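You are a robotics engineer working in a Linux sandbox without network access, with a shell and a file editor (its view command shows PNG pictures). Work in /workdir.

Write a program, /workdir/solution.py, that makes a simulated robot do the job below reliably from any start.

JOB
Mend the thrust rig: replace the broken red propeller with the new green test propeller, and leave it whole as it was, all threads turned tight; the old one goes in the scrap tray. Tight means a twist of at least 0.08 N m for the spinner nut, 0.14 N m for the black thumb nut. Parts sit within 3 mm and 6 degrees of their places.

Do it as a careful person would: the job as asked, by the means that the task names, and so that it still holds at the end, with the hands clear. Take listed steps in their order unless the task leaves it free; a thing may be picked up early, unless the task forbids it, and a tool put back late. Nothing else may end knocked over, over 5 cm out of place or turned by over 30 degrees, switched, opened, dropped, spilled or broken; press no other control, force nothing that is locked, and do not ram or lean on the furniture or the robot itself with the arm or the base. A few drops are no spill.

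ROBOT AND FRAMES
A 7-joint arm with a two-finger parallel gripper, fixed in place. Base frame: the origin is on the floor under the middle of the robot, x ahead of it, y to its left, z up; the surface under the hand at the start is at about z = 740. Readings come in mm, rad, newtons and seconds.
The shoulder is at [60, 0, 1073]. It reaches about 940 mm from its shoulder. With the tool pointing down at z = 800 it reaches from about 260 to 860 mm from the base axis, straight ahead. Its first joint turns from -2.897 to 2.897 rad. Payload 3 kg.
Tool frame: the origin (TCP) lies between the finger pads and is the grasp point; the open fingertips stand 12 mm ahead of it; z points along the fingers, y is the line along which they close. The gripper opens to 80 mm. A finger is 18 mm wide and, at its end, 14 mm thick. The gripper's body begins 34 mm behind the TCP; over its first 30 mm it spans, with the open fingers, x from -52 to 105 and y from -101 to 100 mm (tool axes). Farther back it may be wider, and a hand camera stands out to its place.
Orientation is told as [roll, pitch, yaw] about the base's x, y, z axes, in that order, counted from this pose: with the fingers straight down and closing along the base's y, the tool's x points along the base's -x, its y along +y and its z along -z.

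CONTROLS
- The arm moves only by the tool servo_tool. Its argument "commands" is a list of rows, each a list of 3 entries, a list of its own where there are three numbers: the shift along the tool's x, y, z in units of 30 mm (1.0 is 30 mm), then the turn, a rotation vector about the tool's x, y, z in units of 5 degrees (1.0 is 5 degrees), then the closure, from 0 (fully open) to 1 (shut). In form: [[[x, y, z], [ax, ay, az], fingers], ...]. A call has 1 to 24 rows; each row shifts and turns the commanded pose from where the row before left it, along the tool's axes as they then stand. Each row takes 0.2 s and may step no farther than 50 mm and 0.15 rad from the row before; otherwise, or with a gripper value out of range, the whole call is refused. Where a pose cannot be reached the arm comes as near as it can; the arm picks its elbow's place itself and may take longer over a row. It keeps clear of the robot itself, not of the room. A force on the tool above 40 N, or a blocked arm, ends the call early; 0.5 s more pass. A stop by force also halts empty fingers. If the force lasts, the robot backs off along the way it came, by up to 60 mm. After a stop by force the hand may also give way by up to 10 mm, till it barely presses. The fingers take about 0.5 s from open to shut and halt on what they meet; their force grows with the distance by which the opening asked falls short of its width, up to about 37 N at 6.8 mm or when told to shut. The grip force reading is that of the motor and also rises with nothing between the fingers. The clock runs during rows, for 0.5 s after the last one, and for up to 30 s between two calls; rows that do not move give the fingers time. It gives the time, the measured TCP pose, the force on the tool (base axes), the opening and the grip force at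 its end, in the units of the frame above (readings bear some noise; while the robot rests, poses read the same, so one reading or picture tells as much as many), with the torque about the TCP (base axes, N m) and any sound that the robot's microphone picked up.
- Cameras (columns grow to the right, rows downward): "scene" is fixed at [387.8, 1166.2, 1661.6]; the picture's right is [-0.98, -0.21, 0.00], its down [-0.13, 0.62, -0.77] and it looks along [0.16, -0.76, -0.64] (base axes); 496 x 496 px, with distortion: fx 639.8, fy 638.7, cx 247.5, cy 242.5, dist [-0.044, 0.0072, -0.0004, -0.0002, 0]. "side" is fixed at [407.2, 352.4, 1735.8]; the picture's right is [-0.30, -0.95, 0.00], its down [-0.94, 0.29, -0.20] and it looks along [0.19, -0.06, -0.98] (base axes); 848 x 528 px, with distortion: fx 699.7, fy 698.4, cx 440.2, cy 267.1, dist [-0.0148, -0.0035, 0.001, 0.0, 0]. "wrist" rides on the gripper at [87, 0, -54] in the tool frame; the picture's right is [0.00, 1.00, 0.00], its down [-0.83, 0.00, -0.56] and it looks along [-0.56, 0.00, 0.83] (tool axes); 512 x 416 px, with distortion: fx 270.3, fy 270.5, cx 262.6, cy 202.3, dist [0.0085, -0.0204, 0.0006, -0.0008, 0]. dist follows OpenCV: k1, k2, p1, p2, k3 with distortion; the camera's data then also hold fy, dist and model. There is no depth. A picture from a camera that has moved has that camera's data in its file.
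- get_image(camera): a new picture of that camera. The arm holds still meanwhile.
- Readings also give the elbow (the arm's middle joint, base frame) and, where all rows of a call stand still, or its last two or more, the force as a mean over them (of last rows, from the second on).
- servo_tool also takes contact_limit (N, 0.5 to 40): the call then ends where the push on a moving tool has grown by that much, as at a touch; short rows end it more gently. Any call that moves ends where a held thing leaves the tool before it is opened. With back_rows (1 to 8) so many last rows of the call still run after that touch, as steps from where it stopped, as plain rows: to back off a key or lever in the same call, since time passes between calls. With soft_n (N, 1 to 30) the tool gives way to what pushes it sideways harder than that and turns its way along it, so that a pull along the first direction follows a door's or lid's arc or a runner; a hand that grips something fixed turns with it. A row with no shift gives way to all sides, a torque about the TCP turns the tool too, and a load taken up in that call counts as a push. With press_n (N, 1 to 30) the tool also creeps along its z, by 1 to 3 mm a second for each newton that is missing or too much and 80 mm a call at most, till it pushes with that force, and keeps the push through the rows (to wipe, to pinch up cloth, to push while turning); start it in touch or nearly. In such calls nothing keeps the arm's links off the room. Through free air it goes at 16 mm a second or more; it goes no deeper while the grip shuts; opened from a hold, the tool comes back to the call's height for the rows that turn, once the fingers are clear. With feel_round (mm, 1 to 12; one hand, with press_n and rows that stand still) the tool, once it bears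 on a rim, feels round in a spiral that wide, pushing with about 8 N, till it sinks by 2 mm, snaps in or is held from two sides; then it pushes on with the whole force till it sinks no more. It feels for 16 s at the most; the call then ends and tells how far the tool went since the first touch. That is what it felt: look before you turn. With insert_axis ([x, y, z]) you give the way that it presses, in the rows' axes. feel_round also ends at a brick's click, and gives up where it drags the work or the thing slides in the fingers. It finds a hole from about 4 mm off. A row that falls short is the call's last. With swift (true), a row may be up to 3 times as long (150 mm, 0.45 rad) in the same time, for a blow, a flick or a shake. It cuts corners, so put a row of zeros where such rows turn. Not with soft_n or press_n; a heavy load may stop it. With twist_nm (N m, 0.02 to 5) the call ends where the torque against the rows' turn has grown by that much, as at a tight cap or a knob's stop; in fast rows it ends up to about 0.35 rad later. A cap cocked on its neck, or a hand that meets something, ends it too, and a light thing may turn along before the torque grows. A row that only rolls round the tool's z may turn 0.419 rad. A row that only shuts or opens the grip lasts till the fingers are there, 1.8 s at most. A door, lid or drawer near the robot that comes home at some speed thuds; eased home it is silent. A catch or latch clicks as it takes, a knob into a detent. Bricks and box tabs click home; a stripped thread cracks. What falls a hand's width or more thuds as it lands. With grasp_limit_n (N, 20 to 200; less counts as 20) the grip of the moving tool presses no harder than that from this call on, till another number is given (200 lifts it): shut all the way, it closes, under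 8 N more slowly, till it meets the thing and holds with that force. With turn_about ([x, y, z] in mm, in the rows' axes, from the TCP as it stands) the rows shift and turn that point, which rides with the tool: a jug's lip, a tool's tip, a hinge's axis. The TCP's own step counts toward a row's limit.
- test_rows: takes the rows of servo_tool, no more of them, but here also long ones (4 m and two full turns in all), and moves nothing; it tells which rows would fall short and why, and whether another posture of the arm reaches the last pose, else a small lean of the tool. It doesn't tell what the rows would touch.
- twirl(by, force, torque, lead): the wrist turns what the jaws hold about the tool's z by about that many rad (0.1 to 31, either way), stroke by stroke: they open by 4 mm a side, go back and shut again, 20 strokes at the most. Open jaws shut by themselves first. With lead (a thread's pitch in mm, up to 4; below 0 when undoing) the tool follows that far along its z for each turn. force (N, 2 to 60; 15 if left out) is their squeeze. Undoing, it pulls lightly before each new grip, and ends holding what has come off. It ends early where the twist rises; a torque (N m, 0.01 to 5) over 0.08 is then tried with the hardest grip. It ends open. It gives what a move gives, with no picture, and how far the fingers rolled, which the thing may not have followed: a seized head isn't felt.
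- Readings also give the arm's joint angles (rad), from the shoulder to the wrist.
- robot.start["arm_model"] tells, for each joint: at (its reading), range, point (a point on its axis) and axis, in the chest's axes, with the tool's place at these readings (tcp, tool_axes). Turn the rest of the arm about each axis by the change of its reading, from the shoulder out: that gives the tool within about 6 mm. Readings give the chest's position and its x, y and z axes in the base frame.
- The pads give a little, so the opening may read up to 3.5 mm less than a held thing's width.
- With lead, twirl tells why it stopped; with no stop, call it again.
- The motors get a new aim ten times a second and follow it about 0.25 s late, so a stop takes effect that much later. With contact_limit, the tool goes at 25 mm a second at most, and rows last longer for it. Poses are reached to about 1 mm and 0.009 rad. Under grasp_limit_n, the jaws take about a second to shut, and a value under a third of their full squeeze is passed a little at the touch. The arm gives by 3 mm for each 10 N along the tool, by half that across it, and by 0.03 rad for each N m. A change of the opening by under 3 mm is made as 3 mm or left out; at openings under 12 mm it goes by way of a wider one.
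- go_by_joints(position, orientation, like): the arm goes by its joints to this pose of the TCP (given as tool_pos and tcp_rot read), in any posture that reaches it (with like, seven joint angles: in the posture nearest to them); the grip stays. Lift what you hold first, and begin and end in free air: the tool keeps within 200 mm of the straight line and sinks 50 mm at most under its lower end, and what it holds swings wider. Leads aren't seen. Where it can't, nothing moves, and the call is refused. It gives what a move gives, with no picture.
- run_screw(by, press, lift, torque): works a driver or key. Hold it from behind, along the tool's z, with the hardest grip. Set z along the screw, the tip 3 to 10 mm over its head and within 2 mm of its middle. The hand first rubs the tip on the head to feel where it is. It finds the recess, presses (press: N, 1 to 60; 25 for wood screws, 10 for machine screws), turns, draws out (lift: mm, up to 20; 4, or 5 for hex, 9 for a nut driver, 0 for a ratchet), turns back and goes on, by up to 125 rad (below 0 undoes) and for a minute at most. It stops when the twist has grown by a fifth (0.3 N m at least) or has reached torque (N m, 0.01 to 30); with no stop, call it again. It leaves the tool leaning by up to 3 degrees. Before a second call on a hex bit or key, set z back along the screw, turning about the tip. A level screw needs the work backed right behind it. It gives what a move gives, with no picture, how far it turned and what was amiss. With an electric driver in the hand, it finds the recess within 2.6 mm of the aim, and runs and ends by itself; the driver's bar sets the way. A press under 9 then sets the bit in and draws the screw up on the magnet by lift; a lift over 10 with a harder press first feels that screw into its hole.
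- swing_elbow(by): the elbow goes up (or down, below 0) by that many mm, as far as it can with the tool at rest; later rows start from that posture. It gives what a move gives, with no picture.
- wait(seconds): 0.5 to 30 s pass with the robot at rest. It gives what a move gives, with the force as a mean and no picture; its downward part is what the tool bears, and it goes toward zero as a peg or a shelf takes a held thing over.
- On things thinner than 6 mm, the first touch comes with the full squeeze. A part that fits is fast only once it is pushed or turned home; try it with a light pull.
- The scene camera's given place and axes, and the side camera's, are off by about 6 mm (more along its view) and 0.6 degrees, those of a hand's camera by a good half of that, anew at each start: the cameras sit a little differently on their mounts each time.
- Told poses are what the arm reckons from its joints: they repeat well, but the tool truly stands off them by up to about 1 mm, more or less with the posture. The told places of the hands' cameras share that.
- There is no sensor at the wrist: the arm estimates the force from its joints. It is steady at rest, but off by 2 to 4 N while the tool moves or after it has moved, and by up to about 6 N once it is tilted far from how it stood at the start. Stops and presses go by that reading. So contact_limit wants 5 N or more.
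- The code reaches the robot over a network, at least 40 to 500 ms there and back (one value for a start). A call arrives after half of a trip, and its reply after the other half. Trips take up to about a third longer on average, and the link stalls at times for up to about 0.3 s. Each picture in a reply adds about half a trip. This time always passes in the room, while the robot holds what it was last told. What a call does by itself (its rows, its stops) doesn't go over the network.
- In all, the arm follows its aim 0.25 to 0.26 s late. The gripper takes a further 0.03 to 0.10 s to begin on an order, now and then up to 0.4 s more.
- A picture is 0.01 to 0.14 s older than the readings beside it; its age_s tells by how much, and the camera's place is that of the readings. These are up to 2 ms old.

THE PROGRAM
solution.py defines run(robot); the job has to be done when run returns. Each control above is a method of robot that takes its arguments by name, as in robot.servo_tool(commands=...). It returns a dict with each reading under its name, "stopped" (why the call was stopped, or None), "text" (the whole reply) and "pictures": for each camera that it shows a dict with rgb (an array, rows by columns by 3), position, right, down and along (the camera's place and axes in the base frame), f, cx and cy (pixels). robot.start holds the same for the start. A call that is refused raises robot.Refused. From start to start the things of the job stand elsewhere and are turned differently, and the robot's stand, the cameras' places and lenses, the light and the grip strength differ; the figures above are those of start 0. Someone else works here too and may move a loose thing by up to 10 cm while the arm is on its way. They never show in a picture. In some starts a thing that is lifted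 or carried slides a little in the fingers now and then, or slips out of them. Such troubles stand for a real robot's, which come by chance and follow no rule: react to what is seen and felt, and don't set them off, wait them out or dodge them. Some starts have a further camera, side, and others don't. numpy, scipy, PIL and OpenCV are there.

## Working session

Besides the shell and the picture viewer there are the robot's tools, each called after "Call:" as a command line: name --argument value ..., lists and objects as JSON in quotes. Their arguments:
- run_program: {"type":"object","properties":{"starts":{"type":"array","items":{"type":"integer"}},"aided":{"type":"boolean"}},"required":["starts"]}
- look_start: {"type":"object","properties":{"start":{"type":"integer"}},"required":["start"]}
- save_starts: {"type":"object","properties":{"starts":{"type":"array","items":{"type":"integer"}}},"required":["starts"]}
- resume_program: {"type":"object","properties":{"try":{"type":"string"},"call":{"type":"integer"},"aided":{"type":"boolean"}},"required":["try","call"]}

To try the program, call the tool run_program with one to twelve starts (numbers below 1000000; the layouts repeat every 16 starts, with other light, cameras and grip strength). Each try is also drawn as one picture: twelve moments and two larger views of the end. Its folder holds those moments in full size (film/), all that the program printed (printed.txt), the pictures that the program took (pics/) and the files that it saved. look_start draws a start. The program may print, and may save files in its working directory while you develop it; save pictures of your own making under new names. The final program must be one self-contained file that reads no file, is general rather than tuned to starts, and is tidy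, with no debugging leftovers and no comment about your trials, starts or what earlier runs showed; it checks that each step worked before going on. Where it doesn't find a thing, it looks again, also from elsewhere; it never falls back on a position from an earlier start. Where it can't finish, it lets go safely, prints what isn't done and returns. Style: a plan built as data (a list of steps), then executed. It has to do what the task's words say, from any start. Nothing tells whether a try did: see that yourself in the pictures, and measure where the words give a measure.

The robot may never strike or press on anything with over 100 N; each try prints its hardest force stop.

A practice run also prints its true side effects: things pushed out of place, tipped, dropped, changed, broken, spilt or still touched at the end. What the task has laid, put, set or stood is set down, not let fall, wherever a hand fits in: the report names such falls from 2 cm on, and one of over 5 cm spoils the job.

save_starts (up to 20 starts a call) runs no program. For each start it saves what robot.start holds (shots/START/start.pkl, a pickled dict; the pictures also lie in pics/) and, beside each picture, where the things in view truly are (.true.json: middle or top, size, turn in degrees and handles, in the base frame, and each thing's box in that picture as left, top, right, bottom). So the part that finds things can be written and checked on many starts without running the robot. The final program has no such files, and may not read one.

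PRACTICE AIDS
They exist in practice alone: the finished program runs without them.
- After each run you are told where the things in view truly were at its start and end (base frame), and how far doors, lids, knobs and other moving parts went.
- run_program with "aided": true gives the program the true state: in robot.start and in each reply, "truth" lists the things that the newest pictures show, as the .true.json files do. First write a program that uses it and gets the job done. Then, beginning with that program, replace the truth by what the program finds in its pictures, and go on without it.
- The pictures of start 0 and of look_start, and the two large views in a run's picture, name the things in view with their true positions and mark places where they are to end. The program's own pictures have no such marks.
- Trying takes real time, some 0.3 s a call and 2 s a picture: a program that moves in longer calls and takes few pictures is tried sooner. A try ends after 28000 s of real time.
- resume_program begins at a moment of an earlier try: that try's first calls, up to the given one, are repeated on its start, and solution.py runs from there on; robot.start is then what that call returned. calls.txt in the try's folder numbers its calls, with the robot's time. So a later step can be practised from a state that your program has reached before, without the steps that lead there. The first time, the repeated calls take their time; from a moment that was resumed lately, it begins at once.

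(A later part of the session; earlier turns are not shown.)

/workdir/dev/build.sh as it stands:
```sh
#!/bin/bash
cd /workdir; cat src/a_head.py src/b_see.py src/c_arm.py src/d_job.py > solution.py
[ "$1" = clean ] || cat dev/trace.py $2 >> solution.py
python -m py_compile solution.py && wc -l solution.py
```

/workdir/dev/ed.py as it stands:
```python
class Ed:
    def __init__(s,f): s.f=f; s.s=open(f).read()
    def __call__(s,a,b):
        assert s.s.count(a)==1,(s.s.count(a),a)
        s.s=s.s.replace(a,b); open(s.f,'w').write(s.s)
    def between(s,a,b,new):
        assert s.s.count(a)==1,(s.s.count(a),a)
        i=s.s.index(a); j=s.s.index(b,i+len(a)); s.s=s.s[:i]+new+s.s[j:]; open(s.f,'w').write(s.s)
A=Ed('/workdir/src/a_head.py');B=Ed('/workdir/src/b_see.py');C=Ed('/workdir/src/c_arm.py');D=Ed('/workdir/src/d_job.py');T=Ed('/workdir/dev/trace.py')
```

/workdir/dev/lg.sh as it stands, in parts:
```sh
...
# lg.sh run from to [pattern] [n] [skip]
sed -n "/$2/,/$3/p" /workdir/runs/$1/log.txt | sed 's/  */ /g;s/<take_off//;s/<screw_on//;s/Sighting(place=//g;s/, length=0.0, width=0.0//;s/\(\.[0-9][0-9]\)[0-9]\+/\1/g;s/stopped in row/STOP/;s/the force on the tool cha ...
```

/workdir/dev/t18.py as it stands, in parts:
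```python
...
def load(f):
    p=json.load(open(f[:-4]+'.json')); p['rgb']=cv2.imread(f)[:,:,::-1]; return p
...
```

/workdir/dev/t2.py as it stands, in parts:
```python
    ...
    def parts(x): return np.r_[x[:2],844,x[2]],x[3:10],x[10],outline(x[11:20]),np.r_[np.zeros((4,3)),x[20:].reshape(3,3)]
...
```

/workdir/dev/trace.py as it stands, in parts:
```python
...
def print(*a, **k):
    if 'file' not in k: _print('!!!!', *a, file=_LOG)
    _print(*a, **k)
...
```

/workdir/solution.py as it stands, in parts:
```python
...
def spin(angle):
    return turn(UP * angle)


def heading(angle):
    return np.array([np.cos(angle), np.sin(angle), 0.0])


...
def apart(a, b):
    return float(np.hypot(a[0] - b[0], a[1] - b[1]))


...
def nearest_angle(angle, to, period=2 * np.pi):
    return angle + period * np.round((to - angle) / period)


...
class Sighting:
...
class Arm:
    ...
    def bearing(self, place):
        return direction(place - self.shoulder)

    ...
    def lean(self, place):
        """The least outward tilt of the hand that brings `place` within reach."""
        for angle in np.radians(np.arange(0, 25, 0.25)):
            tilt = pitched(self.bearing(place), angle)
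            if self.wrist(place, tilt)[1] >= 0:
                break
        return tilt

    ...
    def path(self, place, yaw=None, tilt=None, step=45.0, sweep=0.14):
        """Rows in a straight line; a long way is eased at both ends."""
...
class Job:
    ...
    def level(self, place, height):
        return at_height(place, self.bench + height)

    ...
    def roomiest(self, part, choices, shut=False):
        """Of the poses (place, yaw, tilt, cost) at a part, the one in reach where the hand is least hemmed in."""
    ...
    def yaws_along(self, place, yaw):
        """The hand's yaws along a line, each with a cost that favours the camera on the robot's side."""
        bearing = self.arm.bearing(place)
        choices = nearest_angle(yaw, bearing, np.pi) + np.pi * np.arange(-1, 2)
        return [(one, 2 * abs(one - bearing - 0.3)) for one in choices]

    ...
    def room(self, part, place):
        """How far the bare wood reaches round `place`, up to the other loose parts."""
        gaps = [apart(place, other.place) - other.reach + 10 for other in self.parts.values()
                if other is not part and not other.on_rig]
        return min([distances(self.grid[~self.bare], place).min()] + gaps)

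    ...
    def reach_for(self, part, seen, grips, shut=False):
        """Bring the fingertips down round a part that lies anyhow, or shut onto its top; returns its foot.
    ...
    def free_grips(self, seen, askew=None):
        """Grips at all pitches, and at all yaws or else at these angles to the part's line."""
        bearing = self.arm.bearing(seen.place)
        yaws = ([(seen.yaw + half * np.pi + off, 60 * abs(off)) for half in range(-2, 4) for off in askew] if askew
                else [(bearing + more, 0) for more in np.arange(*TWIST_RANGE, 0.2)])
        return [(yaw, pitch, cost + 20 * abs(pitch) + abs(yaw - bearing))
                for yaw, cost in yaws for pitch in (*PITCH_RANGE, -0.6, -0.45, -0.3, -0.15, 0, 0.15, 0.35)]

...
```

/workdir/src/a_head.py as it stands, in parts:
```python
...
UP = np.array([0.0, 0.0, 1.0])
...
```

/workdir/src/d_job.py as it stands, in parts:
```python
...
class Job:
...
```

```bash
cd /workdir; python dev/slides.py runs/041_* runs/044_* runs/045_* runs/047_* runs/048_* 2>&1 | grep -v "let_go\|look<unscrew\|look<pick\|look<centre\|look<grab" | grep -i "spinner\|guard" | cut -c1-170 | head -50
```

```text
041_start108 spinner nut v068 -> v069 look<tighten<screw_on [-0.6  0.   4.4] -> [ 0.8 -0.9  5.2] tilt 0 0 hand 0 0 yaw 150 -23
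041_start2021 spinner nut v068 -> v069 look<tighten<screw_on [-0.2  0.1  3.1] -> [ 0.4 -0.4  5.1] tilt 0 0 hand 0 0 yaw 167 -3
041_start2038 spinner nut v073 -> v074 look<start_thread<screw_on [ 0.6 -0.3  3.5] -> [-0.3  0.8  5.4] tilt 0 0 hand 0 0 yaw 165 165
041_start2038 spinner nut v074 -> v075 look<tighten<screw_on [-0.3  0.8  5.4] -> [-0.4 -1.   6.4] tilt 0 0 hand 0 0 yaw 165 -1
041_start2041 spinner nut v084 -> v085 look<tighten<screw_on [ 0.2 -1.   3.7] -> [-0.3  0.3  5.5] tilt 0 0 hand 0 0 yaw 175 4
041_start2042 spinner nut v068 -> v069 look<tighten<screw_on [-0.9  0.4  3.8] -> [-0.  -0.4  5.5] tilt 1 0 hand 0 0 yaw 160 -13
041_start2050 spinner nut v068 -> v069 look<tighten<screw_on [0.1 1.1 3.1] -> [ 0.6 -1.2  5.3] tilt 0 0 hand 0 0 yaw 131 -34
041_start2058 spinner nut v067 -> v068 look<tighten<screw_on [-0.7 -0.3  1.7] -> [0.7 0.1 4.6] tilt 0 0 hand 0 0 yaw 164 -5
041_start2059 spinner nut v069 -> v070 look<tighten<screw_on [-1.1  0.   4. ] -> [0.  0.  5.8] tilt 0 0 hand 0 0 yaw 120 -52
041_start2063 spinner nut v069 -> v070 look<tighten<screw_on [-0.  -0.8  3.4] -> [0.5 1.  5.3] tilt 0 0 hand 0 0 yaw -179 13
041_start2064 spinner nut v069 -> v070 look<tighten<screw_on [0.3 0.3 4.3] -> [-0.  -0.2  5.5] tilt 0 0 hand 0 0 yaw 99 -67
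041_start2074 spinner nut v068 -> v069 look<tighten<screw_on [-0.   0.2  4.3] -> [-0.2  0.   6.1] tilt 1 0 hand 0 0 yaw 137 -34
041_start2080 spinner nut v072 -> v073 look<tighten<screw_on [ 0.6 -0.4  3.4] -> [-0.7  0.4  5.2] tilt 0 0 hand 0 0 yaw 176 4
044_start2021 spinner nut v070 -> v071 look<tighten<_probe [-0.9  0.2  3.6] -> [ 0.3 -0.5  5.2] tilt 0 0 hand 0 0 yaw 169 -1
044_start2042 spinner nut v068 -> v069 look<tighten<_probe [-0.5  0.1  3.7] -> [ 0.9 -0.2  5.8] tilt 0 0 hand 0 0 yaw 163 -10
044_start2050 spinner nut v069 -> v070 look<tighten<_probe [-0.2  1.5  3.4] -> [ 0.5 -1.2  4.9] tilt 0 0 hand 0 0 yaw 131 -36
044_start2058 spinner nut v068 -> v069 look<tighten<_probe [0.2 0.1 2. ] -> [0.8 0.1 4.7] tilt 0 0 hand 0 0 yaw 162 -11
044_start307 spinner nut v068 -> v069 look<tighten<_probe [-0.3  0.6  3. ] -> [ 0.7 -0.1  5.1] tilt 0 0 hand 0 0 yaw 101 -68
044_start311 spinner nut v069 -> v070 look<tighten<_probe [-0.3 -0.3  4.6] -> [ 0.3 -0.1  5.9] tilt 0 0 hand 0 0 yaw 179 11
045_start2021 spinner nut v070 -> v071 look<tighten<_probe [0.6 0.7 3.5] -> [ 0.2 -0.4  5.8] tilt 1 0 hand 0 0 yaw 172 2
045_start2042 spinner nut v068 -> v069 look<tighten<_probe [ 0.6 -0.2  3.9] -> [-0.1 -0.5  5.5] tilt 1 0 hand 0 0 yaw 159 -2
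045_start2050 spinner nut v068 -> v069 look<tighten<_probe [-0.6  0.6  3.1] -> [ 0.4 -1.3  4.5] tilt 0 0 hand 0 0 yaw 136 -32
045_start2058 spinner nut v068 -> v069 look<tighten<_probe [-0.9 -0.2  2.2] -> [0.8 0.1 4.6] tilt 0 0 hand 0 0 yaw 161 -8
045_start307 spinner nut v068 -> v069 look<tighten<_probe [-0.3  0.1  3.4] -> [ 0.2 -0.2  5.3] tilt 0 0 hand 0 0 yaw 99 -68
045_start311 spinner nut v069 -> v070 look<tighten<_probe [ 0.6 -0.7  3.7] -> [ 0.4 -0.   5.1] tilt 0 0 hand 0 0 yaw -180 11
047_start1 spinner nut v068 -> v069 look<tighten<_probe12 [-0.2 -0.1  3.5] -> [ 0.1 -0.2  6.9] tilt 0 0 hand 0 0 yaw 141 -31
047_start16 spinner nut v068 -> v069 look<tighten<_probe12 [-0.2  0.7  2.3] -> [ 0.3 -0.5  6. ] tilt 0 0 hand 0 0 yaw 172 3
047_start2021 spinner nut v070 -> v071 look<tighten<_probe12 [-0.5  0.2  3.3] -> [ 0.1 -0.4  5.3] tilt 0 0 hand 0 0 yaw 177 9
047_start2038 spinner nut v076 -> v077 look<start_thread<screw_on [ 0.3 -0.3  5.1] -> [-0.3  1.4  5.9] tilt 0 0 hand 0 0 yaw 173 169
047_start2038 spinner nut v077 -> v078 look<tighten<_probe12 [-0.3  1.4  5.9] -> [ 0.2 -1.1  6.4] tilt 0 0 hand 0 0 yaw 169 -2
047_start2050 spinner nut v068 -> v069 look<tighten<_probe12 [0.4 1.2 2.9] -> [ 0.3 -1.6  5.7] tilt 1 0 hand 0 0 yaw 134 -33
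047_start2058 spinner nut v068 -> v069 look<tighten<_probe12 [-0.3 -0.   2. ] -> [ 0.7 -0.   5.4] tilt 0 0 hand 1 0 yaw 164 -12
047_start2074 spinner nut v068 -> v069 look<tighten<_probe12 [0.9 0.1 4.4] -> [ 0.2 -0.   5.4] tilt 0 0 hand 0 0 yaw 163 -12
047_start22 spinner nut v081 -> v082 look<tighten<_probe12 [0.1 0.9 5.8] -> [-0.6 -0.5  6.4] tilt 0 0 hand 0 0 yaw 170 0
047_start307 spinner nut v072 -> v073 look<tighten<_probe12 [-1.4  0.4  2.6] -> [ 0.4 -0.2  5.3] tilt 0 0 hand 0 0 yaw 109 -58
047_start37 spinner nut v068 -> v069 look<tighten<_probe12 [ 0.2 -0.8  3.1] -> [0.6 0.5 5.3] tilt 0 0 hand 0 0 yaw 172 -0
047_start40 spinner nut v067 -> v068 look<tighten<_probe12 [0.2 0.5 4.1] -> [-0.4 -0.8  4.8] tilt 0 0 hand 0 0 yaw -177 13
047_start6 spinner nut v068 -> v069 look<tighten<_probe12 [ 0.7 -0.7  3.6] -> [-0.2  0.   5.7] tilt 0 0 hand 1 0 yaw 160 -9
048_start2050 spinner nut v068 -> v069 look<tighten<_probe12 [-0.   1.1  3.1] -> [-1.  -1.1  5.1] tilt 0 0 hand 0 0 yaw 133 11
048_start22 spinner nut v076 -> v077 look<tighten<_probe12 [-0.6  0.6  4. ] -> [-1.3 -0.   6.3] tilt 0 0 hand 0 0 yaw 169 48
048_start22 propeller gu v084 -> v085 look<mount_guard [-0.3  0.4 10.6] -> [ 0.1  0.  17.5] tilt 0 0 hand 0 0 yaw 180 180
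048_start28 spinner nut v068 -> v069 look<tighten<_probe12 [-0.9  0.8  3.4] -> [ 0.4 -0.6  5.7] tilt 0 0 hand 0 0 yaw 150 27
048_start37 spinner nut v040 -> v041 look<set_aside<take_off [-0.9 -1.4  3.5] -> [-1.5 -0.8  3.5] tilt 0 0 hand 0 0 yaw 168 155
048_start37 spinner nut v076 -> v077 look<tighten<_probe12 [-0.2 -1.   3.1] -> [1.4 0.4 5.8] tilt 1 0 hand 0 0 yaw 159 37
048_start40 spinner nut v067 -> v068 look<tighten<_probe12 [-0.7 -0.1  4.2] -> [-0.1 -0.5  5.3] tilt 1 0 hand 0 0 yaw -162 75
048_start6 spinner nut v068 -> v069 look<tighten<_probe12 [-1.6  0.1  4.6] -> [ 0.3 -0.2  5.3] tilt 1 0 hand 0 0 yaw 174 50
048_start9 spinner nut v068 -> v069 look<tighten<_probe12 [-0.1  0.3  4.9] -> [-1.4 -0.3  6.6] tilt 0 0 hand 0 0 yaw 178 55
```

```bash
cd /workdir; python - <<'EOF'
exec(open('dev/ed.py').read())
D('''ground + 7 + 0.35 * part.tall + part.sag''','''ground + 7 + 0.5 * part.tall + part.sag''')
EOF
cat > dev/x14.py <<'EOF'


# the guard hangs 13 mm lower in the fingers than the program believes
_top14, _lift14 = Job.grip_top, Job.lift
def _off14(self, part): return UP * 13 * (part is self.guard and not part.fell)
Job.grip_top = lambda self, part, foot, *a: _top14(self, part, foot + _off14(self, part), *a)
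Job.lift = lambda self, part, foot, *a, **k: _lift14(self, part, foot + _off14(self, part), *a, **k)
EOF
dev/build.sh dev dev/x14.py
```

```text
1929 solution.py
```

Call:
run_program --starts '[402,413,414,415,416,417,418,419,420,421,424,426]' --aided true

```text
start 402: the program ran to its end; ended at 1286 s after 676 calls; force stops 0; side effects: none; picture: runs/051_start402/film.png
truly, at the start (base frame, mm): green test propeller middle [630.0, 231.0, 762.0], turned -81.0 degrees; propeller guard middle [725.0, 412.0, 850.0], turned -90.0 degrees; spinner nut middle [725.0, 412.0, 826.0], turned -90.0 degrees; black thumb nut middle [725.0, 330.0, 850.0], turned -90.0 degrees; black thumb nut middle [725.0, 494.0, 850.0], turned -90.0 degrees; broken red propeller middle [734.0, 418.0, 811.0], turned -145.0 degrees; scrap tray top [790.0, 90.0, 744.0], turned -90.0 degrees; propeller peg middle [630.0, 231.0, 753.0], turned -81.0 degrees
truly, at the end (base frame, mm): green test propeller middle [725.0, 412.0, 811.0], turned -145.0 degrees; propeller guard middle [725.0, 412.0, 850.0], turned -90.0 degrees; spinner nut middle [725.0, 412.0, 826.0], turned -28.0 degrees; black thumb nut middle [725.0, 330.0, 850.0], turned 155.0 degrees; black thumb nut middle [725.0, 494.0, 850.0], turned -80.0 degrees; broken red propeller middle [782.0, 102.0, 748.0], turned -93.0 degrees; scrap tray top [790.0, 90.0, 744.0], turned -90.0 degrees; propeller peg middle [630.0, 231.0, 753.0], turned -81.0 degrees
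take off the guard: stopped in row 8: the held thing left the tool; the commanded pose is now the measured one
The rig is mended.

start 413: the program ran to its end; ended at 1491 s after 843 calls; force stops 0; side effects: none; picture: runs/051_start413/film.png
truly, at the start (base frame, mm): green test propeller middle [513.0, 225.0, 762.0], turned -74.0 degrees; propeller guard middle [675.0, 412.0, 850.0], turned -90.0 degrees; spinner nut middle [675.0, 412.0, 826.0], turned -90.0 degrees; black thumb nut middle [675.0, 330.0, 850.0], turned -90.0 degrees; black thumb nut middle [675.0, 494.0, 850.0], turned -90.0 degrees; broken red propeller middle [684.0, 418.0, 811.0], turned -145.0 degrees; scrap tray top [740.0, 90.0, 744.0], turned -90.0 degrees; propeller peg middle [513.0, 225.0, 753.0], turned -74.0 degrees
truly, at the end (base frame, mm): green test propeller middle [676.0, 412.0, 811.0], turned -144.0 degrees; propeller guard middle [675.0, 412.0, 850.0], turned -90.0 degrees; spinner nut middle [675.0, 412.0, 826.0], turned -85.0 degrees; black thumb nut middle [675.0, 330.0, 850.0], turned 165.0 degrees; black thumb nut middle [675.0, 494.0, 850.0], turned -112.0 degrees; broken red propeller middle [731.0, 101.0, 748.0], turned -92.0 degrees; scrap tray top [740.0, 90.0, 744.0], turned -90.0 degrees; propeller peg middle [513.0, 225.0, 753.0], turned -74.0 degrees; scrap tray middle [740.0, 90.0, 755.0], turned -90.0 degrees
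take off the guard: the guard did not come to stand
take off the guard: stopped in row 7: the held thing left the tool; the commanded pose is now the measured one
put the red propeller in the scrap tray: stopped in row 6: the held thing left the tool; the commanded pose is now the measured one
screw the far thumb nut on tight: stopped in row 13: the held thing left the tool; the commanded pose is now the measured one
screw the far thumb nut on tight: stopped in row 8: the held thing left the tool; the commanded pose is now the measured one
The rig is mended.

start 414: the program ran to its end; ended at 1249 s after 655 calls; force stops 0; side effects: none; picture: runs/051_start414/film.png
truly, at the start (base frame, mm): green test propeller middle [627.0, 192.0, 762.0], turned -84.0 degrees; propeller guard middle [725.0, 412.0, 850.0], turned -90.0 degrees; spinner nut middle [725.0, 412.0, 826.0], turned -90.0 degrees; black thumb nut middle [725.0, 330.0, 850.0], turned -90.0 degrees; black thumb nut middle [725.0, 494.0, 850.0], turned -90.0 degrees; broken red propeller middle [734.0, 418.0, 811.0], turned -145.0 degrees; scrap tray top [782.0, 176.0, 744.0], turned 98.0 degrees
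truly, at the end (base frame, mm): green test propeller middle [726.0, 412.0, 811.0], turned -145.0 degrees; propeller guard middle [725.0, 411.0, 850.0], turned -90.0 degrees; spinner nut middle [725.0, 412.0, 826.0], turned -10.0 degrees; black thumb nut middle [725.0, 330.0, 850.0], turned 155.0 degrees; black thumb nut middle [725.0, 494.0, 850.0], turned -48.0 degrees; broken red propeller middle [771.0, 188.0, 748.0], turned -85.0 degrees; scrap tray top [782.0, 176.0, 744.0], turned 98.0 degrees; propeller peg middle [627.0, 192.0, 753.0], turned -84.0 degrees; scrap tray middle [782.0, 176.0, 755.0], turned 98.0 degrees
take off the guard: the guard did not come to stand
The rig is mended.

start 415: the program ran to its end; ended at 1237 s after 685 calls; force stops 1, the hardest at 40 N; side effects: none; picture: runs/051_start415/film.png
truly, at the start (base frame, mm): green test propeller middle [500.0, 397.0, 762.0], turned -36.0 degrees; propeller guard middle [363.0, 663.0, 850.0], turned -45.0 degrees; spinner nut middle [363.0, 663.0, 826.0], turned -45.0 degrees; black thumb nut middle [421.0, 605.0, 850.0], turned -45.0 degrees; black thumb nut middle [305.0, 721.0, 850.0], turned -45.0 degrees; broken red propeller middle [365.0, 674.0, 811.0], turned -100.0 degrees; scrap tray top [636.0, 481.0, 744.0], turned -45.0 degrees; propeller peg middle [500.0, 397.0, 753.0], turned -36.0 degrees
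truly, at the end (base frame, mm): green test propeller middle [363.0, 663.0, 811.0], turned -100.0 degrees; propeller guard middle [363.0, 663.0, 850.0], turned -45.0 degrees; spinner nut middle [363.0, 663.0, 826.0], turned 54.0 degrees; black thumb nut middle [421.0, 605.0, 850.0], turned 179.0 degrees; black thumb nut middle [305.0, 721.0, 850.0], turned -147.0 degrees; broken red propeller middle [623.0, 483.0, 748.0], turned -44.0 degrees; scrap tray top [636.0, 481.0, 744.0], turned -45.0 degrees; propeller peg middle [500.0, 397.0, 753.0], turned -36.0 degrees
take off the guard: the guard did not come to stand
put the guard on its posts: the jaws did not get the guard
The rig is mended.

start 416: the program ran to its end; ended at 1672 s after 775 calls; force stops 0; side effects: none; picture: runs/051_start416/film.png
truly, at the start (base frame, mm): green test propeller middle [540.0, 96.0, 762.0], turned -78.0 degrees; propeller guard middle [625.0, 412.0, 850.0], turned -90.0 degrees; spinner nut middle [625.0, 412.0, 826.0], turned -90.0 degrees; black thumb nut middle [625.0, 330.0, 850.0], turned -90.0 degrees; black thumb nut middle [625.0, 494.0, 850.0], turned -90.0 degrees; broken red propeller middle [634.0, 418.0, 811.0], turned -145.0 degrees; scrap tray top [686.0, 221.0, 744.0], turned 92.0 degrees; propeller peg middle [540.0, 96.0, 753.0], turned -78.0 degrees; scrap tray middle [686.0, 221.0, 755.0], turned 92.0 degrees
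truly, at the end (base frame, mm): green test propeller middle [625.0, 412.0, 811.0], turned -144.0 degrees; propeller guard middle [625.0, 412.0, 850.0], turned -90.0 degrees; spinner nut middle [625.0, 412.0, 826.0], turned -50.0 degrees; black thumb nut middle [625.0, 330.0, 850.0], turned -139.0 degrees; black thumb nut middle [625.0, 494.0, 850.0], turned -142.0 degrees; broken red propeller middle [677.0, 232.0, 748.0], turned -89.0 degrees; scrap tray top [686.0, 221.0, 744.0], turned 92.0 degrees; propeller peg middle [540.0, 96.0, 753.0], turned -78.0 degrees; scrap tray middle [686.0, 221.0, 755.0], turned 92.0 degrees
take off the guard: the guard did not come to stand
screw the spinner nut on tight: the spinner nut did not take the thread
The rig is mended.

start 417: the program ran to its end; ended at 1242 s after 679 calls; force stops 0; side effects: none; picture: runs/051_start417/film.png
truly, at the start (base frame, mm): green test propeller middle [681.0, 66.0, 762.0], turned -111.0 degrees; propeller guard middle [675.0, 412.0, 850.0], turned -90.0 degrees; spinner nut middle [675.0, 412.0, 826.0], turned -90.0 degrees; black thumb nut middle [675.0, 330.0, 850.0], turned -90.0 degrees; black thumb nut middle [675.0, 494.0, 850.0], turned -90.0 degrees; broken red propeller middle [684.0, 418.0, 811.0], turned -145.0 degrees; scrap tray top [579.0, 241.0, 744.0], turned -177.0 degrees; scrap tray middle [579.0, 241.0, 755.0], turned -177.0 degrees; propeller peg middle [681.0, 66.0, 753.0], turned -111.0 degrees
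truly, at the end (base frame, mm): green test propeller middle [675.0, 412.0, 811.0], turned -145.0 degrees; propeller guard middle [675.0, 412.0, 850.0], turned -90.0 degrees; spinner nut middle [675.0, 412.0, 826.0], turned -26.0 degrees; black thumb nut middle [675.0, 330.0, 850.0], turned 174.0 degrees; black thumb nut middle [675.0, 494.0, 850.0], turned -156.0 degrees; broken red propeller middle [594.0, 232.0, 748.0], turned -177.0 degrees; scrap tray top [579.0, 241.0, 744.0], turned -177.0 degrees; scrap tray middle [579.0, 241.0, 755.0], turned -177.0 degrees; propeller peg middle [681.0, 66.0, 753.0], turned -111.0 degrees
take off the guard: the guard did not come to stand
The rig is mended.

start 418: the program ran to its end; ended at 1280 s after 691 calls; force stops 0; side effects: none; picture: runs/051_start418/film.png
truly, at the start (base frame, mm): green test propeller middle [630.0, 231.0, 762.0], turned -81.0 degrees; propeller guard middle [725.0, 412.0, 850.0], turned -90.0 degrees; spinner nut middle [725.0, 412.0, 826.0], turned -90.0 degrees; black thumb nut middle [725.0, 330.0, 850.0], turned -90.0 degrees; black thumb nut middle [725.0, 494.0, 850.0], turned -90.0 degrees; broken red propeller middle [734.0, 418.0, 811.0], turned -145.0 degrees; scrap tray top [790.0, 90.0, 744.0], turned -90.0 degrees; propeller peg middle [630.0, 231.0, 753.0], turned -81.0 degrees
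truly, at the end (base frame, mm): green test propeller middle [725.0, 412.0, 811.0], turned -144.0 degrees; propeller guard middle [725.0, 413.0, 850.0], turned -90.0 degrees; spinner nut middle [725.0, 412.0, 826.0], turned -45.0 degrees; black thumb nut middle [725.0, 330.0, 850.0], turned 162.0 degrees; black thumb nut middle [725.0, 494.0, 850.0], turned -63.0 degrees; broken red propeller middle [777.0, 81.0, 748.0], turned 76.0 degrees; scrap tray top [790.0, 90.0, 744.0], turned -90.0 degrees; propeller peg middle [629.0, 231.0, 753.0], turned -81.0 degrees
take off the guard: stopped in row 24: the held thing left the tool; the commanded pose is now the measured one
The rig is mended.

start 419: the program ran to its end; ended at 1242 s after 671 calls; force stops 0; side effects: none; picture: runs/051_start419/film.png
truly, at the start (base frame, mm): green test propeller middle [508.0, 259.0, 762.0], turned -116.0 degrees; propeller guard middle [675.0, 462.0, 850.0], turned -90.0 degrees; spinner nut middle [675.0, 462.0, 826.0], turned -90.0 degrees; black thumb nut middle [675.0, 380.0, 850.0], turned -90.0 degrees; black thumb nut middle [675.0, 544.0, 850.0], turned -90.0 degrees; broken red propeller middle [684.0, 468.0, 811.0], turned -145.0 degrees; scrap tray top [740.0, 140.0, 744.0], turned -90.0 degrees; propeller peg middle [508.0, 259.0, 753.0], turned -116.0 degrees; scrap tray middle [740.0, 140.0, 755.0], turned -90.0 degrees
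truly, at the end (base frame, mm): green test propeller middle [675.0, 462.0, 811.0], turned -144.0 degrees; propeller guard middle [676.0, 462.0, 850.0], turned -90.0 degrees; spinner nut middle [675.0, 462.0, 826.0], turned -76.0 degrees; black thumb nut middle [675.0, 380.0, 850.0], turned 179.0 degrees; black thumb nut middle [675.0, 544.0, 850.0], turned -49.0 degrees; broken red propeller middle [730.0, 131.0, 748.0], turned 87.0 degrees; scrap tray top [740.0, 140.0, 744.0], turned -90.0 degrees; propeller peg middle [508.0, 259.0, 753.0], turned -116.0 degrees; scrap tray middle [740.0, 140.0, 755.0], turned -90.0 degrees
take off the guard: the guard did not come to stand
The rig is mended.

start 420: the program ran to its end; ended at 1240 s after 671 calls; force stops 0; side effects: none; picture: runs/051_start420/film.png
truly, at the start (base frame, mm): green test propeller middle [528.0, 253.0, 762.0], turned -72.0 degrees; propeller guard middle [675.0, 462.0, 850.0], turned -90.0 degrees; spinner nut middle [675.0, 462.0, 826.0], turned -90.0 degrees; black thumb nut middle [675.0, 380.0, 850.0], turned -90.0 degrees; black thumb nut middle [675.0, 544.0, 850.0], turned -90.0 degrees; broken red propeller middle [684.0, 468.0, 811.0], turned -145.0 degrees; scrap tray top [740.0, 140.0, 744.0], turned -90.0 degrees; propeller peg middle [528.0, 253.0, 753.0], turned -72.0 degrees
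truly, at the end (base frame, mm): green test propeller middle [675.0, 462.0, 811.0], turned -144.0 degrees; propeller guard middle [674.0, 462.0, 850.0], turned -90.0 degrees; spinner nut middle [675.0, 462.0, 826.0], turned 1.0 degrees; black thumb nut middle [675.0, 380.0, 850.0], turned 169.0 degrees; black thumb nut middle [675.0, 544.0, 850.0], turned -38.0 degrees; broken red propeller middle [733.0, 154.0, 748.0], turned -88.0 degrees; scrap tray top [740.0, 140.0, 744.0], turned -90.0 degrees; propeller peg middle [528.0, 253.0, 753.0], turned -72.0 degrees; scrap tray middle [740.0, 140.0, 755.0], turned -90.0 degrees
take off the guard: the guard did not come to stand
screw the spinner nut on tight: the spinner nut is not where it was seen
The rig is mended.

start 421: the program ran to its end; ended at 775 s after 406 calls; force stops 0; side effects: none; picture: runs/051_start421/film.png
truly, at the start (base frame, mm): green test propeller middle [650.0, 120.0, 762.0], turned -92.0 degrees; propeller guard middle [725.0, 412.0, 850.0], turned -90.0 degrees; spinner nut middle [725.0, 412.0, 826.0], turned -90.0 degrees; black thumb nut middle [725.0, 330.0, 850.0], turned -90.0 degrees; black thumb nut middle [725.0, 494.0, 850.0], turned -90.0 degrees; broken red propeller middle [734.0, 418.0, 811.0], turned -145.0 degrees; scrap tray top [790.0, 90.0, 744.0], turned -90.0 degrees; propeller peg middle [650.0, 120.0, 753.0], turned -92.0 degrees
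truly, at the end (base frame, mm): green test propeller middle [650.0, 120.0, 762.0], turned -92.0 degrees; propeller guard middle [469.0, 155.0, 751.0], turned -90.0 degrees; spinner nut middle [455.0, 413.0, 750.0], turned -51.0 degrees; black thumb nut middle [577.0, 256.0, 746.0], turned -179.0 degrees; black thumb nut middle [506.0, 317.0, 746.0], turned -89.0 degrees; broken red propeller middle [661.0, 267.0, 744.0], turned 124.0 degrees; scrap tray top [790.0, 90.0, 744.0], turned -90.0 degrees; propeller peg middle [650.0, 120.0, 753.0], turned -92.0 degrees; scrap tray middle [790.0, 90.0, 755.0], turned -90.0 degrees; thrust rig leaflet middle [993.0, 226.0, 873.0], turned -81.0 degrees; timer battery middle [650.0, 640.0, 751.0], turned -82.0 degrees; timer cover middle [798.0, 642.0, 758.0], turned 0.0 degrees
take off the guard: the guard did not come to stand
put the red propeller in the scrap tray: stopped in row 11: the held thing left the tool; the commanded pose is now the measured one
put the red propeller in the scrap tray: there is no room for the hand at the red propeller
put the red propeller in the scrap tray: there is no room for the hand at the red propeller
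put the red propeller in the scrap tray: there is no room for the hand at the red propeller
put the red propeller in the scrap tray: there is no room for the hand at the red propeller
put the red propeller in the scrap tray: there is no room for the hand at the red propeller
put the red propeller in the scrap tray: there is no room for the hand at the red propeller
put the red propeller in the scrap tray: there is no room for the hand at the red propeller
Stopped at "put the red propeller in the scrap tray": GiveUp('8 tries failed').
Not done: put the red propeller in the scrap tray; put the green propeller on the shaft; look over the rig with its new propeller; screw the spinner nut on tight; put the guard on its posts; look over the rig with its guard; screw the near thumb nut on tight; screw the far thumb nut on tight; check the guard; take the hand clear.

start 424: the program ran to its end; ended at 1499 s after 792 calls; force stops 0; side effects: none; picture: runs/051_start424/film.png
truly, at the start (base frame, mm): green test propeller middle [593.0, 330.0, 762.0], turned -79.0 degrees; propeller guard middle [433.0, 592.0, 850.0], turned -45.0 degrees; spinner nut middle [433.0, 592.0, 826.0], turned -45.0 degrees; black thumb nut middle [491.0, 534.0, 850.0], turned -45.0 degrees; black thumb nut middle [375.0, 650.0, 850.0], turned -45.0 degrees; broken red propeller middle [435.0, 603.0, 811.0], turned -100.0 degrees; scrap tray top [707.0, 410.0, 744.0], turned -45.0 degrees; propeller peg middle [593.0, 330.0, 753.0], turned -79.0 degrees
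truly, at the end (base frame, mm): green test propeller middle [433.0, 592.0, 811.0], turned -94.0 degrees; propeller guard middle [434.0, 591.0, 850.0], turned -45.0 degrees; spinner nut middle [433.0, 592.0, 826.0], turned 41.0 degrees; black thumb nut middle [491.0, 534.0, 850.0], turned 171.0 degrees; black thumb nut middle [375.0, 650.0, 850.0], turned -149.0 degrees; broken red propeller middle [708.0, 394.0, 748.0], turned 135.0 degrees; scrap tray top [707.0, 410.0, 744.0], turned -45.0 degrees; propeller peg middle [593.0, 330.0, 753.0], turned -79.0 degrees; timer battery middle [219.0, 700.0, 751.0], turned -37.0 degrees
take off the guard: the guard did not come to stand
put the green propeller on the shaft: stopped in row 24: the held thing left the tool; the commanded pose is now the measured one
put the guard on its posts: stopped in row 19: the held thing left the tool; the commanded pose is now the measured one
screw the near thumb nut on tight: stopped in row 3: the force on the tool changed by as much as was asked; the commanded pose now lies on the row's line, as far along as the tool got
screw the near thumb nut on tight: stopped in row 20: the held thing left the tool; the commanded pose is now the measured one
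The rig is mended.

start 426: the program ran to its end; ended at 1315 s after 653 calls; force stops 0; side effects: none; picture: runs/051_start426/film.png
truly, at the start (base frame, mm): green test propeller middle [334.0, 398.0, 762.0], turned -70.0 degrees; propeller guard middle [292.0, 663.0, 850.0], turned -45.0 degrees; spinner nut middle [292.0, 663.0, 826.0], turned -45.0 degrees; black thumb nut middle [350.0, 605.0, 850.0], turned -45.0 degrees; black thumb nut middle [234.0, 721.0, 850.0], turned -45.0 degrees; broken red propeller middle [294.0, 674.0, 811.0], turned -100.0 degrees; scrap tray top [566.0, 481.0, 744.0], turned -45.0 degrees; propeller peg middle [334.0, 398.0, 753.0], turned -70.0 degrees
truly, at the end (base frame, mm): green test propeller middle [292.0, 663.0, 811.0], turned -99.0 degrees; propeller guard middle [292.0, 663.0, 850.0], turned -45.0 degrees; spinner nut middle [292.0, 663.0, 826.0], turned 29.0 degrees; black thumb nut middle [350.0, 605.0, 850.0], turned -165.0 degrees; black thumb nut middle [234.0, 721.0, 850.0], turned -128.0 degrees; broken red propeller middle [552.0, 484.0, 748.0], turned -44.0 degrees; scrap tray top [566.0, 481.0, 744.0], turned -45.0 degrees; propeller peg middle [334.0, 398.0, 753.0], turned -70.0 degrees
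take off the guard: the guard did not come to stand
The rig is mended.
```

```bash
cd /workdir; f() { grep -v "travel<\|settle<\|square_elbow" | cut -c1-${1:-230} | sed 's/stopped in row/STOP/; s/the force on the tool changed by as much as.*//; s/ q[-0-9.,]* / /'; }; L=runs/051_start421/log.txt; n=$(grep -n "^!!!! put the red" $L | head -1 | cut -d: -f1); sed -n "$((n-4)),$((n+30))p" $L | f; echo ======; L=runs/051_start415/log.txt; grep -B5 -A3 "passed its limit" $L | head -12| f; echo ======; L=runs/051_start416/log.txt; n=$(grep -n "did not take the thread" $L | head -1 | cut -d: -f1); sed -n "$((n-110)),$((n))p" $L | grep "= touch\|look\|comes_free \|turn_nut " | f 200
```

```text
 272  531.6 v047 look<pick_propeller<hold wrist [('broken re', [734, 419, 831], -145, 0)]
            = roomiest (([780.49,  88.82, 758.  ]), (-1.53588974175501), ([-0.,  0.,  0.]))
 273  537.5 carry<lower_onto<scrap  [611.5 352.7 803.7] y-0.26 [-0.1  0.2] F [ 0.   0.3 -0.8] Tz 0.04 op 13.8 g 46.5 
 274  540.2 carry<lower_onto<scrap  [671.2 260.8 827.1] y-0.71 [-0.   0.2] F [ 0.5  1.1 -0.2] Tz 0.00 op 0.0 g 35.9 STOP 11: the held thing left the tool; the commanded pose is now the measured one
!!!! put the red propeller in the scrap tray: STOP 11: the held thing left the tool; the commanded pose is now the measured one
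 275  540.2 v048 look wrist [('black thu', [577, 256, 746], -179, 0), ('broken re', [665, 268, 744], 124, 0)]
 276  541.7 recover  [671.1 260.8 827. ] y-0.71 [-0.1  0.1] F [ 0.9  1.  -0.3] Tz -0.01 op 30.0 g 0.0 
 277  545.6 recover conta=20 [670.9 260.5 905.6] y-0.71 [-0.1  0.1] F [ 0.9  1.8 -0.8] Tz 0.00 op 30.0 g 0.2 
 279  548.5 v049 look<look_at<confirm wrist [('scrap tra', [790, 90, 755], -90, 0)]
            = find_tray Sighting(place=([790.45,  89.  , 762.5 ]), yaw=1.53588974175501, score=0.8975903987884521, length=0.0, width=0.0)
 281  551.8 v050 look<look_at<confirm wrist [('black thu', [577, 256, 746], -179, 0), ('broken re', [665, 268, 744], 124, 0)]
            = find_propeller Sighting(place=([664.84, 264.33, 745.5 ]), yaw=2.175771160661947, score=(0.9560463590640718), length=(104.30348985650235), width=(18.711591299406102))
 282  553.2 overviews<find_fallen<seek  [645.8 250.  930.1] y0.40 [ 0.  -0.2] F [ 0.6 -0.3 -1.1] Tz 0.15 op 80.1 g 0.1 
 284  555.5 v051 look<overviews<find_fallen wrist 
            = find_propeller Sighting(place=([661.14, 270.47, 750.5 ]), yaw=2.181377402870547, score=(0.9402852049910874), length=(102.42110480257925), width=(15.767480709536185))
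 285  557.2 feel_top<lay_flat<pick_propeller  [634.8 410.5 915.3] y0.00 [ 0. -0.] F [-0.7  0.1 -1.2] Tz 0.03 op 0.0 g 36.5 
 289  571.0 touch<feel_top<lay_flat conta=5 [665.2 264.5 761. ] y0.41 [ 0.3 -0.1] F [0.4 0.8 3.6] Tz 0.22 op 0.0 g 36.6 
 290  572.1 touch<feel_top<lay_flat  [665.2 264.5 760.9] y0.41 [ 0.4 -0.1] F [-0.3  0.1  5.7] Tz 0.24 op 0.0 g 36.5 
 291  573.0 touch<feel_top<lay_flat  [665.2 264.5 760.9] y0.41 [0.3 0. ] F [0.5 0.7 3.8] Tz 0.22 op 0.0 g 36.5 
            = touch 760.9
 292  575.6 rise<feel_top<lay_flat  [664.4 264.3 905.1] y0.41 [ 0.3 -0. ] F [ 1.1 -0.3 -1. ] Tz 0.01 op 0.0 g 36.0 
            = feel_top 748.9
!!!! put the red propeller in the scrap tray: there is no room for the hand at the red propeller
 293  575.6 v052 look wrist [('black thu', [577, 256, 746], -179, 0), ('broken re', [664, 268, 744], 124, 0)]
 294  577.2 recover  [664.4 264.3 904.9] y0.41 [0.2 0.1] F [ 1.1 -0.2 -1. ] Tz 0.01 op 30.0 g 0.1 
 295  578.0 recover conta=20 [664.4 264.2 905. ] y0.41 [0.2 0.1] F [ 1.  -0.2 -0.9] Tz 0.02 op 30.0 g 0.0 
 297  580.5 v053 look<look_at<confirm wrist [('scrap tra', [790, 90, 755], -90, 0)]
            = find_tray Sighting(place=([790.45,  89.  , 762.5 ]), yaw=1.53588974175501, score=0.8975903987884521, length=0.0, width=0.0)
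======
 462  828.8 grip<shut_on<grip_top grasp=200 [-26.9 719.1 773.8] y2.36 [-0.1  0.1] F [ 0.5 -0.7  1. ] Tz -0.02 op 0.0 g 27.7 
!!!! put the guard on its posts: the jaws did not get the guard
 463  828.8 v075 look wrist [('p guard', [-24, 720, 751], -45, 0)]
 464  829.9 recover  [-26.7 719.5 774.3] y2.36 [ 0. -0.] F [ 0.8 -2.3  4.4] Tz -0.02 op 13.2 g 0.1 STOP 1: the force on the tool passed its limit at 40 N (the readings are from after the stop); the c
 465  835.3 recover conta=20 [-26.5 718.7 891.8] y2.36 [-0.1  0.1] F [ 0.7  0.9 -0.2] Tz -0.04 op 30.0 g 0.0 
 466  836.5 recover conta=20 [-26.3 719.1 906.3] y2.36 [-0.1  0.1] F [ 0.8  0.6 -0.1] Tz -0.06 op 30.0 g 0.1 
======
 363  795.0 v067 look<centre_nut<start_thread wrist [('spinner n', [365, 395, 751], -59, 0)]
 365  797.5 v068 look<centre_nut<start_thread wrist [('spinner n', [365, 394, 758], -59, 0)]
 373  815.0 v069 look<start_thread<screw_on wrist [('green tes', [625, 412, 811], -144, 0), ('spinner n', [627, 415, 840], -2, 0)]
            = touch 837.4
            = turn_nut False
            = comes_free True
 386  840.3 v070 look<start_thread<screw_on wrist [('green tes', [625, 412, 811], -144, 0), ('spinner n', [627, 415, 839], -3, 0)]
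            = touch 837.5
            = turn_nut False
            = comes_free True
 399  865.9 v071 look<start_thread<screw_on wrist [('green tes', [625, 412, 811], -144, 0), ('spinner n', [628, 416, 839], -4, 0)]
            = touch 837.5
            = turn_nut False
            = comes_free True
 412  891.2 v072 look<start_thread<screw_on wrist [('green tes', [625, 412, 811], -144, 0), ('spinner n', [627, 414, 839], -4, 0)]
            = touch 837.5
            = turn_nut False
            = comes_free True
 425  916.6 v073 look<start_thread<screw_on wrist [('green tes', [625, 412, 811], -144, 0), ('spinner n', [626, 416, 839], -5, 0)]
            = touch 837.4
            = turn_nut False
            = comes_free True
 438  941.4 v074 look<start_thread<screw_on wrist [('green tes', [625, 412, 811], -144, 0), ('spinner n', [628, 415, 839], -5, 0)]
            = touch 837.4
            = turn_nut False
            = comes_free True
```

```bash
cd /workdir; python - <<'EOF'
exec(open('dev/ed.py').read())
D('''            if not at_rig and self.room(part, seen.place) > 25 and not self.arm.lean(part.place).any():
                return seen
''','''            by_post = min(apart(seen.place, nut.home) for nut in self.nuts) < 120
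            if not (at_rig or by_post or self.room(part, seen.place) < 25 or self.arm.lean(part.place).any()):
                return seen
''')
EOF
dev/build.sh clean; cat > dev/t25.py <<'EOF'
# offline map of places (rig frame) where a fallen part has no grip
import sys,pickle; sys.path.insert(0,'/workdir')
from solution import *
from multiprocessing import Pool
class R: pass
def make(rig,yaw,stage):
    r=R(); r.start=pickle.load(open('shots/2000/start.pkl','rb')); j=Job(r)
    j.rig=Sighting(np.array([*rig,839.]),yaw); b=j.arm.bearing(j.rig.place)
    j.rig.yaw=nearest_angle(yaw,b,np.pi); j.away=nearest_angle(j.rig.yaw+np.pi/2,b,np.pi)
    j.tray=Sighting(np.array([100.,-500,744]),0.0); j.clutter=np.zeros((1,3))
    for p in j.parts.values():
        p.home=j.level(j.rig.place+heading(j.rig.yaw)*p.along,p.seat); p.place,p.yaw=p.home,j.rig.yaw
        if p.name not in stage: p.place=np.array([0.,-600,740]); p.on_rig=False
    return j
def cell(a):
    rig,yaw,name,stage,x,y=a; j=make(rig,yaw,stage); part=j.parts[name]; part.on_rig=False
    place=j.level(j.rig.place+spin(j.away)@[x,y,0],part.middle); ok=0
    class Done(Exception): pass
    def stop(*a,**k): raise Done
    j.rise=stop
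    yaws=np.arange(4)*np.pi/4+.2 if part.colour else [0.]
    for w in yaws:
        seen=Sighting(place.copy(),w); seen.eye=place+UP*200; part.place,part.yaw=j.level(place,0),w; j.vain_grips=[]
        at=apart(place,j.rig.place)<135; post=min(apart(place,n.home) for n in j.nuts)<120
        try:
            if part.colour and at: j.reach_for(part,seen,j.free_grips(seen),shut=True)
            elif part.colour and not post and not j.arm.lean(part.place).any():
                pose=part.place+UP*part.grip
                j.roomiest(part,[(pose,o,j.arm.lean(pose),c) for o,c in j.yaws_along(pose,w)]); ok+=1
            else: j.reach_for(part,seen,j.free_grips(seen,part.colour and (0,-.35,.35,-.7,.7)))
        except Done: ok+=1
        except Trouble: pass
    return ok/len(yaws)
if __name__=='__main__':
    xs=range(140,-181,-20); ys=range(200,-201,-20)
    cases=[('red propeller',[]),('spinner nut',['green propeller']),('far thumb nut',['green propeller','guard','spinner nut'])]
    with Pool(8) as P:
        for rig in ((725,412),(625,412)):
            maps=[]
            for name,stage in cases:
                v=np.array(P.map(cell,[(rig,-np.pi/2,name,stage,x,y) for x in xs for y in ys])).reshape(len(xs),-1)
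                maps.append([''.join('.' if c==1 else '#' if c==0 else '+' for c in row) for row in v])
            print(rig,[c[0] for c in cases])
            for x,*rows in zip(xs,*maps): print('%4d'%x,'  '.join(rows))
EOF
nproc; time OMP_NUM_THREADS=1 OPENBLAS_NUM_THREADS=1 python dev/t25.py
```

```text
1856 solution.py
2
(725, 412) ['red propeller', 'spinner nut', 'far thumb nut']
 140 ##############+++....  ###############......  ################.....
 120 ############..+......  #############........  ###############......
 100 ##########.....+.....  #############........  ################.....
  80 ###########..........  ##############.......  ###############......
  60 ###########..........  ############.........  ##############.......
  40 ############.........  #############........  ##############.......
  20 ########.###.#.......  ##############.......  ##############.#.....
   0 ####...#######.......  ####..#########......  ###############......
 -20 ##++.................  ##...##..............  ##...##.#####........
 -40 ++++.................  .....................  .........###.........
 -60 ++++.................  .....................  .....................
 -80 .....................  .....................  .........###.........
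-100 .....................  .....................  .....................
-120 .....................  .....................  .....................
-140 .....................  .....................  .....................
-160 .....................  .....................  .....................
-180 .....................  .....................  .....................
(625, 412) ['red propeller', 'spinner nut', 'far thumb nut']
 140 ######+..............  ######...............  ##########...........
 120 ####+++..............  ####.................  ##########...........
 100 ###+++...............  ###.#................  ##########...........
  80 ##++#................  ##.##................  #############........
  60 +++#.................  ...#.................  ##.##########........
  40 .+#+.................  .....#...............  ..###########........
  20 ..+..###.###.#.......  .....#########.#.....  .....#########.#.....
   0 .......#######.......  ......#########......  ......#########......
 -20 .....................  .....................  .....#..######.......
 -40 .....................  .....................  .........###.........
 -60 .....................  .....................  .....................
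 -80 .....................  .....................  .........###.........
-100 .....................  .....................  .....................
-120 .....................  .....................  .....................
-140 .....................  .....................  .....................
-160 .....................  .....................  .....................
-180 .....................  .....................  .....................
real	9m6.915s
user	17m36.375s
sys	0m14.189s
```

```bash
cd /workdir && ls && wc -l solution.py src/*.py && cat dev/build.sh && ls dev runs | head -150
```

```text
__pycache__
dev
keep
pics
runs
shots
solution.py
src
start0
view
  1856 solution.py
   102 src/a_head.py
   383 src/b_see.py
   235 src/c_arm.py
  1136 src/d_job.py
  3712 total
#!/bin/bash
cd /workdir; cat src/a_head.py src/b_see.py src/c_arm.py src/d_job.py > solution.py
[ "$1" = clean ] || cat dev/trace.py $2 >> solution.py
python -m py_compile solution.py && wc -l solution.py
dev:
around.sh
base.py
build.sh
drops.py
e1.py
e10.py
e2.py
e3.py
e4.py
e5.py
e6.py
e7.py
e8.py
e9.py
ed.py
lg.sh
lib.py
mk7.sh
mont.py
mounts.pkl
nutset.pkl
nutset.py
ops.py
rec.sh
seg.sh
slides.py
t1.py
t10.py
t11.py
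t12.py
t13.py
t14.py
t15.py
t16.py
t17.py
t18.py
t19.py
t2.py
t20.py
t21.py
t22.py
t23.py
t24.py
t25.py
t3.py
t4.py
t5.py
t6.py
t7.py
t8.py
t9.py
trace.py
v0.py
x1.py
x10.py
x11.py
x12.py
x13.py
x14.py
x2.py
x3.py
x4.py
x5.py
x6.py
x7.py
x7.tpl
x8.py
x9.py

runs:
002_start0
003_start0
004_start2
005_start0
005_start2
006_start0
007_start0
008_start0
009_start0
010_start0
010_start2
010_start3
011_start16
011_start17
011_start18
011_start19
011_start24
011_start25
011_start26
011_start29
012_start0
012_start14
012_start26
012_start3
013_start14
014_start14
015_start0
015_start14
015_start26
015_start3
016_start1
016_start11
016_start12
016_start13
016_start15
016_start2
016_start26
016_start5
016_start6
016_start7
016_start8
016_start9
017_start10
017_start11
017_start15
017_start2
017_start20
017_start21
017_start22
017_start23
017_start27
017_start4
017_start7
017_start8
018_start0
019_start0
020_start0
020_start1
020_start12
020_start13
020_start14
020_start26
020_start3
020_start5
020_start6
020_start9
021_start9
022_start9
023_start0
023_start1
023_start12
023_start14
023_start2
023_start21
023_start22
023_start3
023_start4
023_start5
023_start7
```

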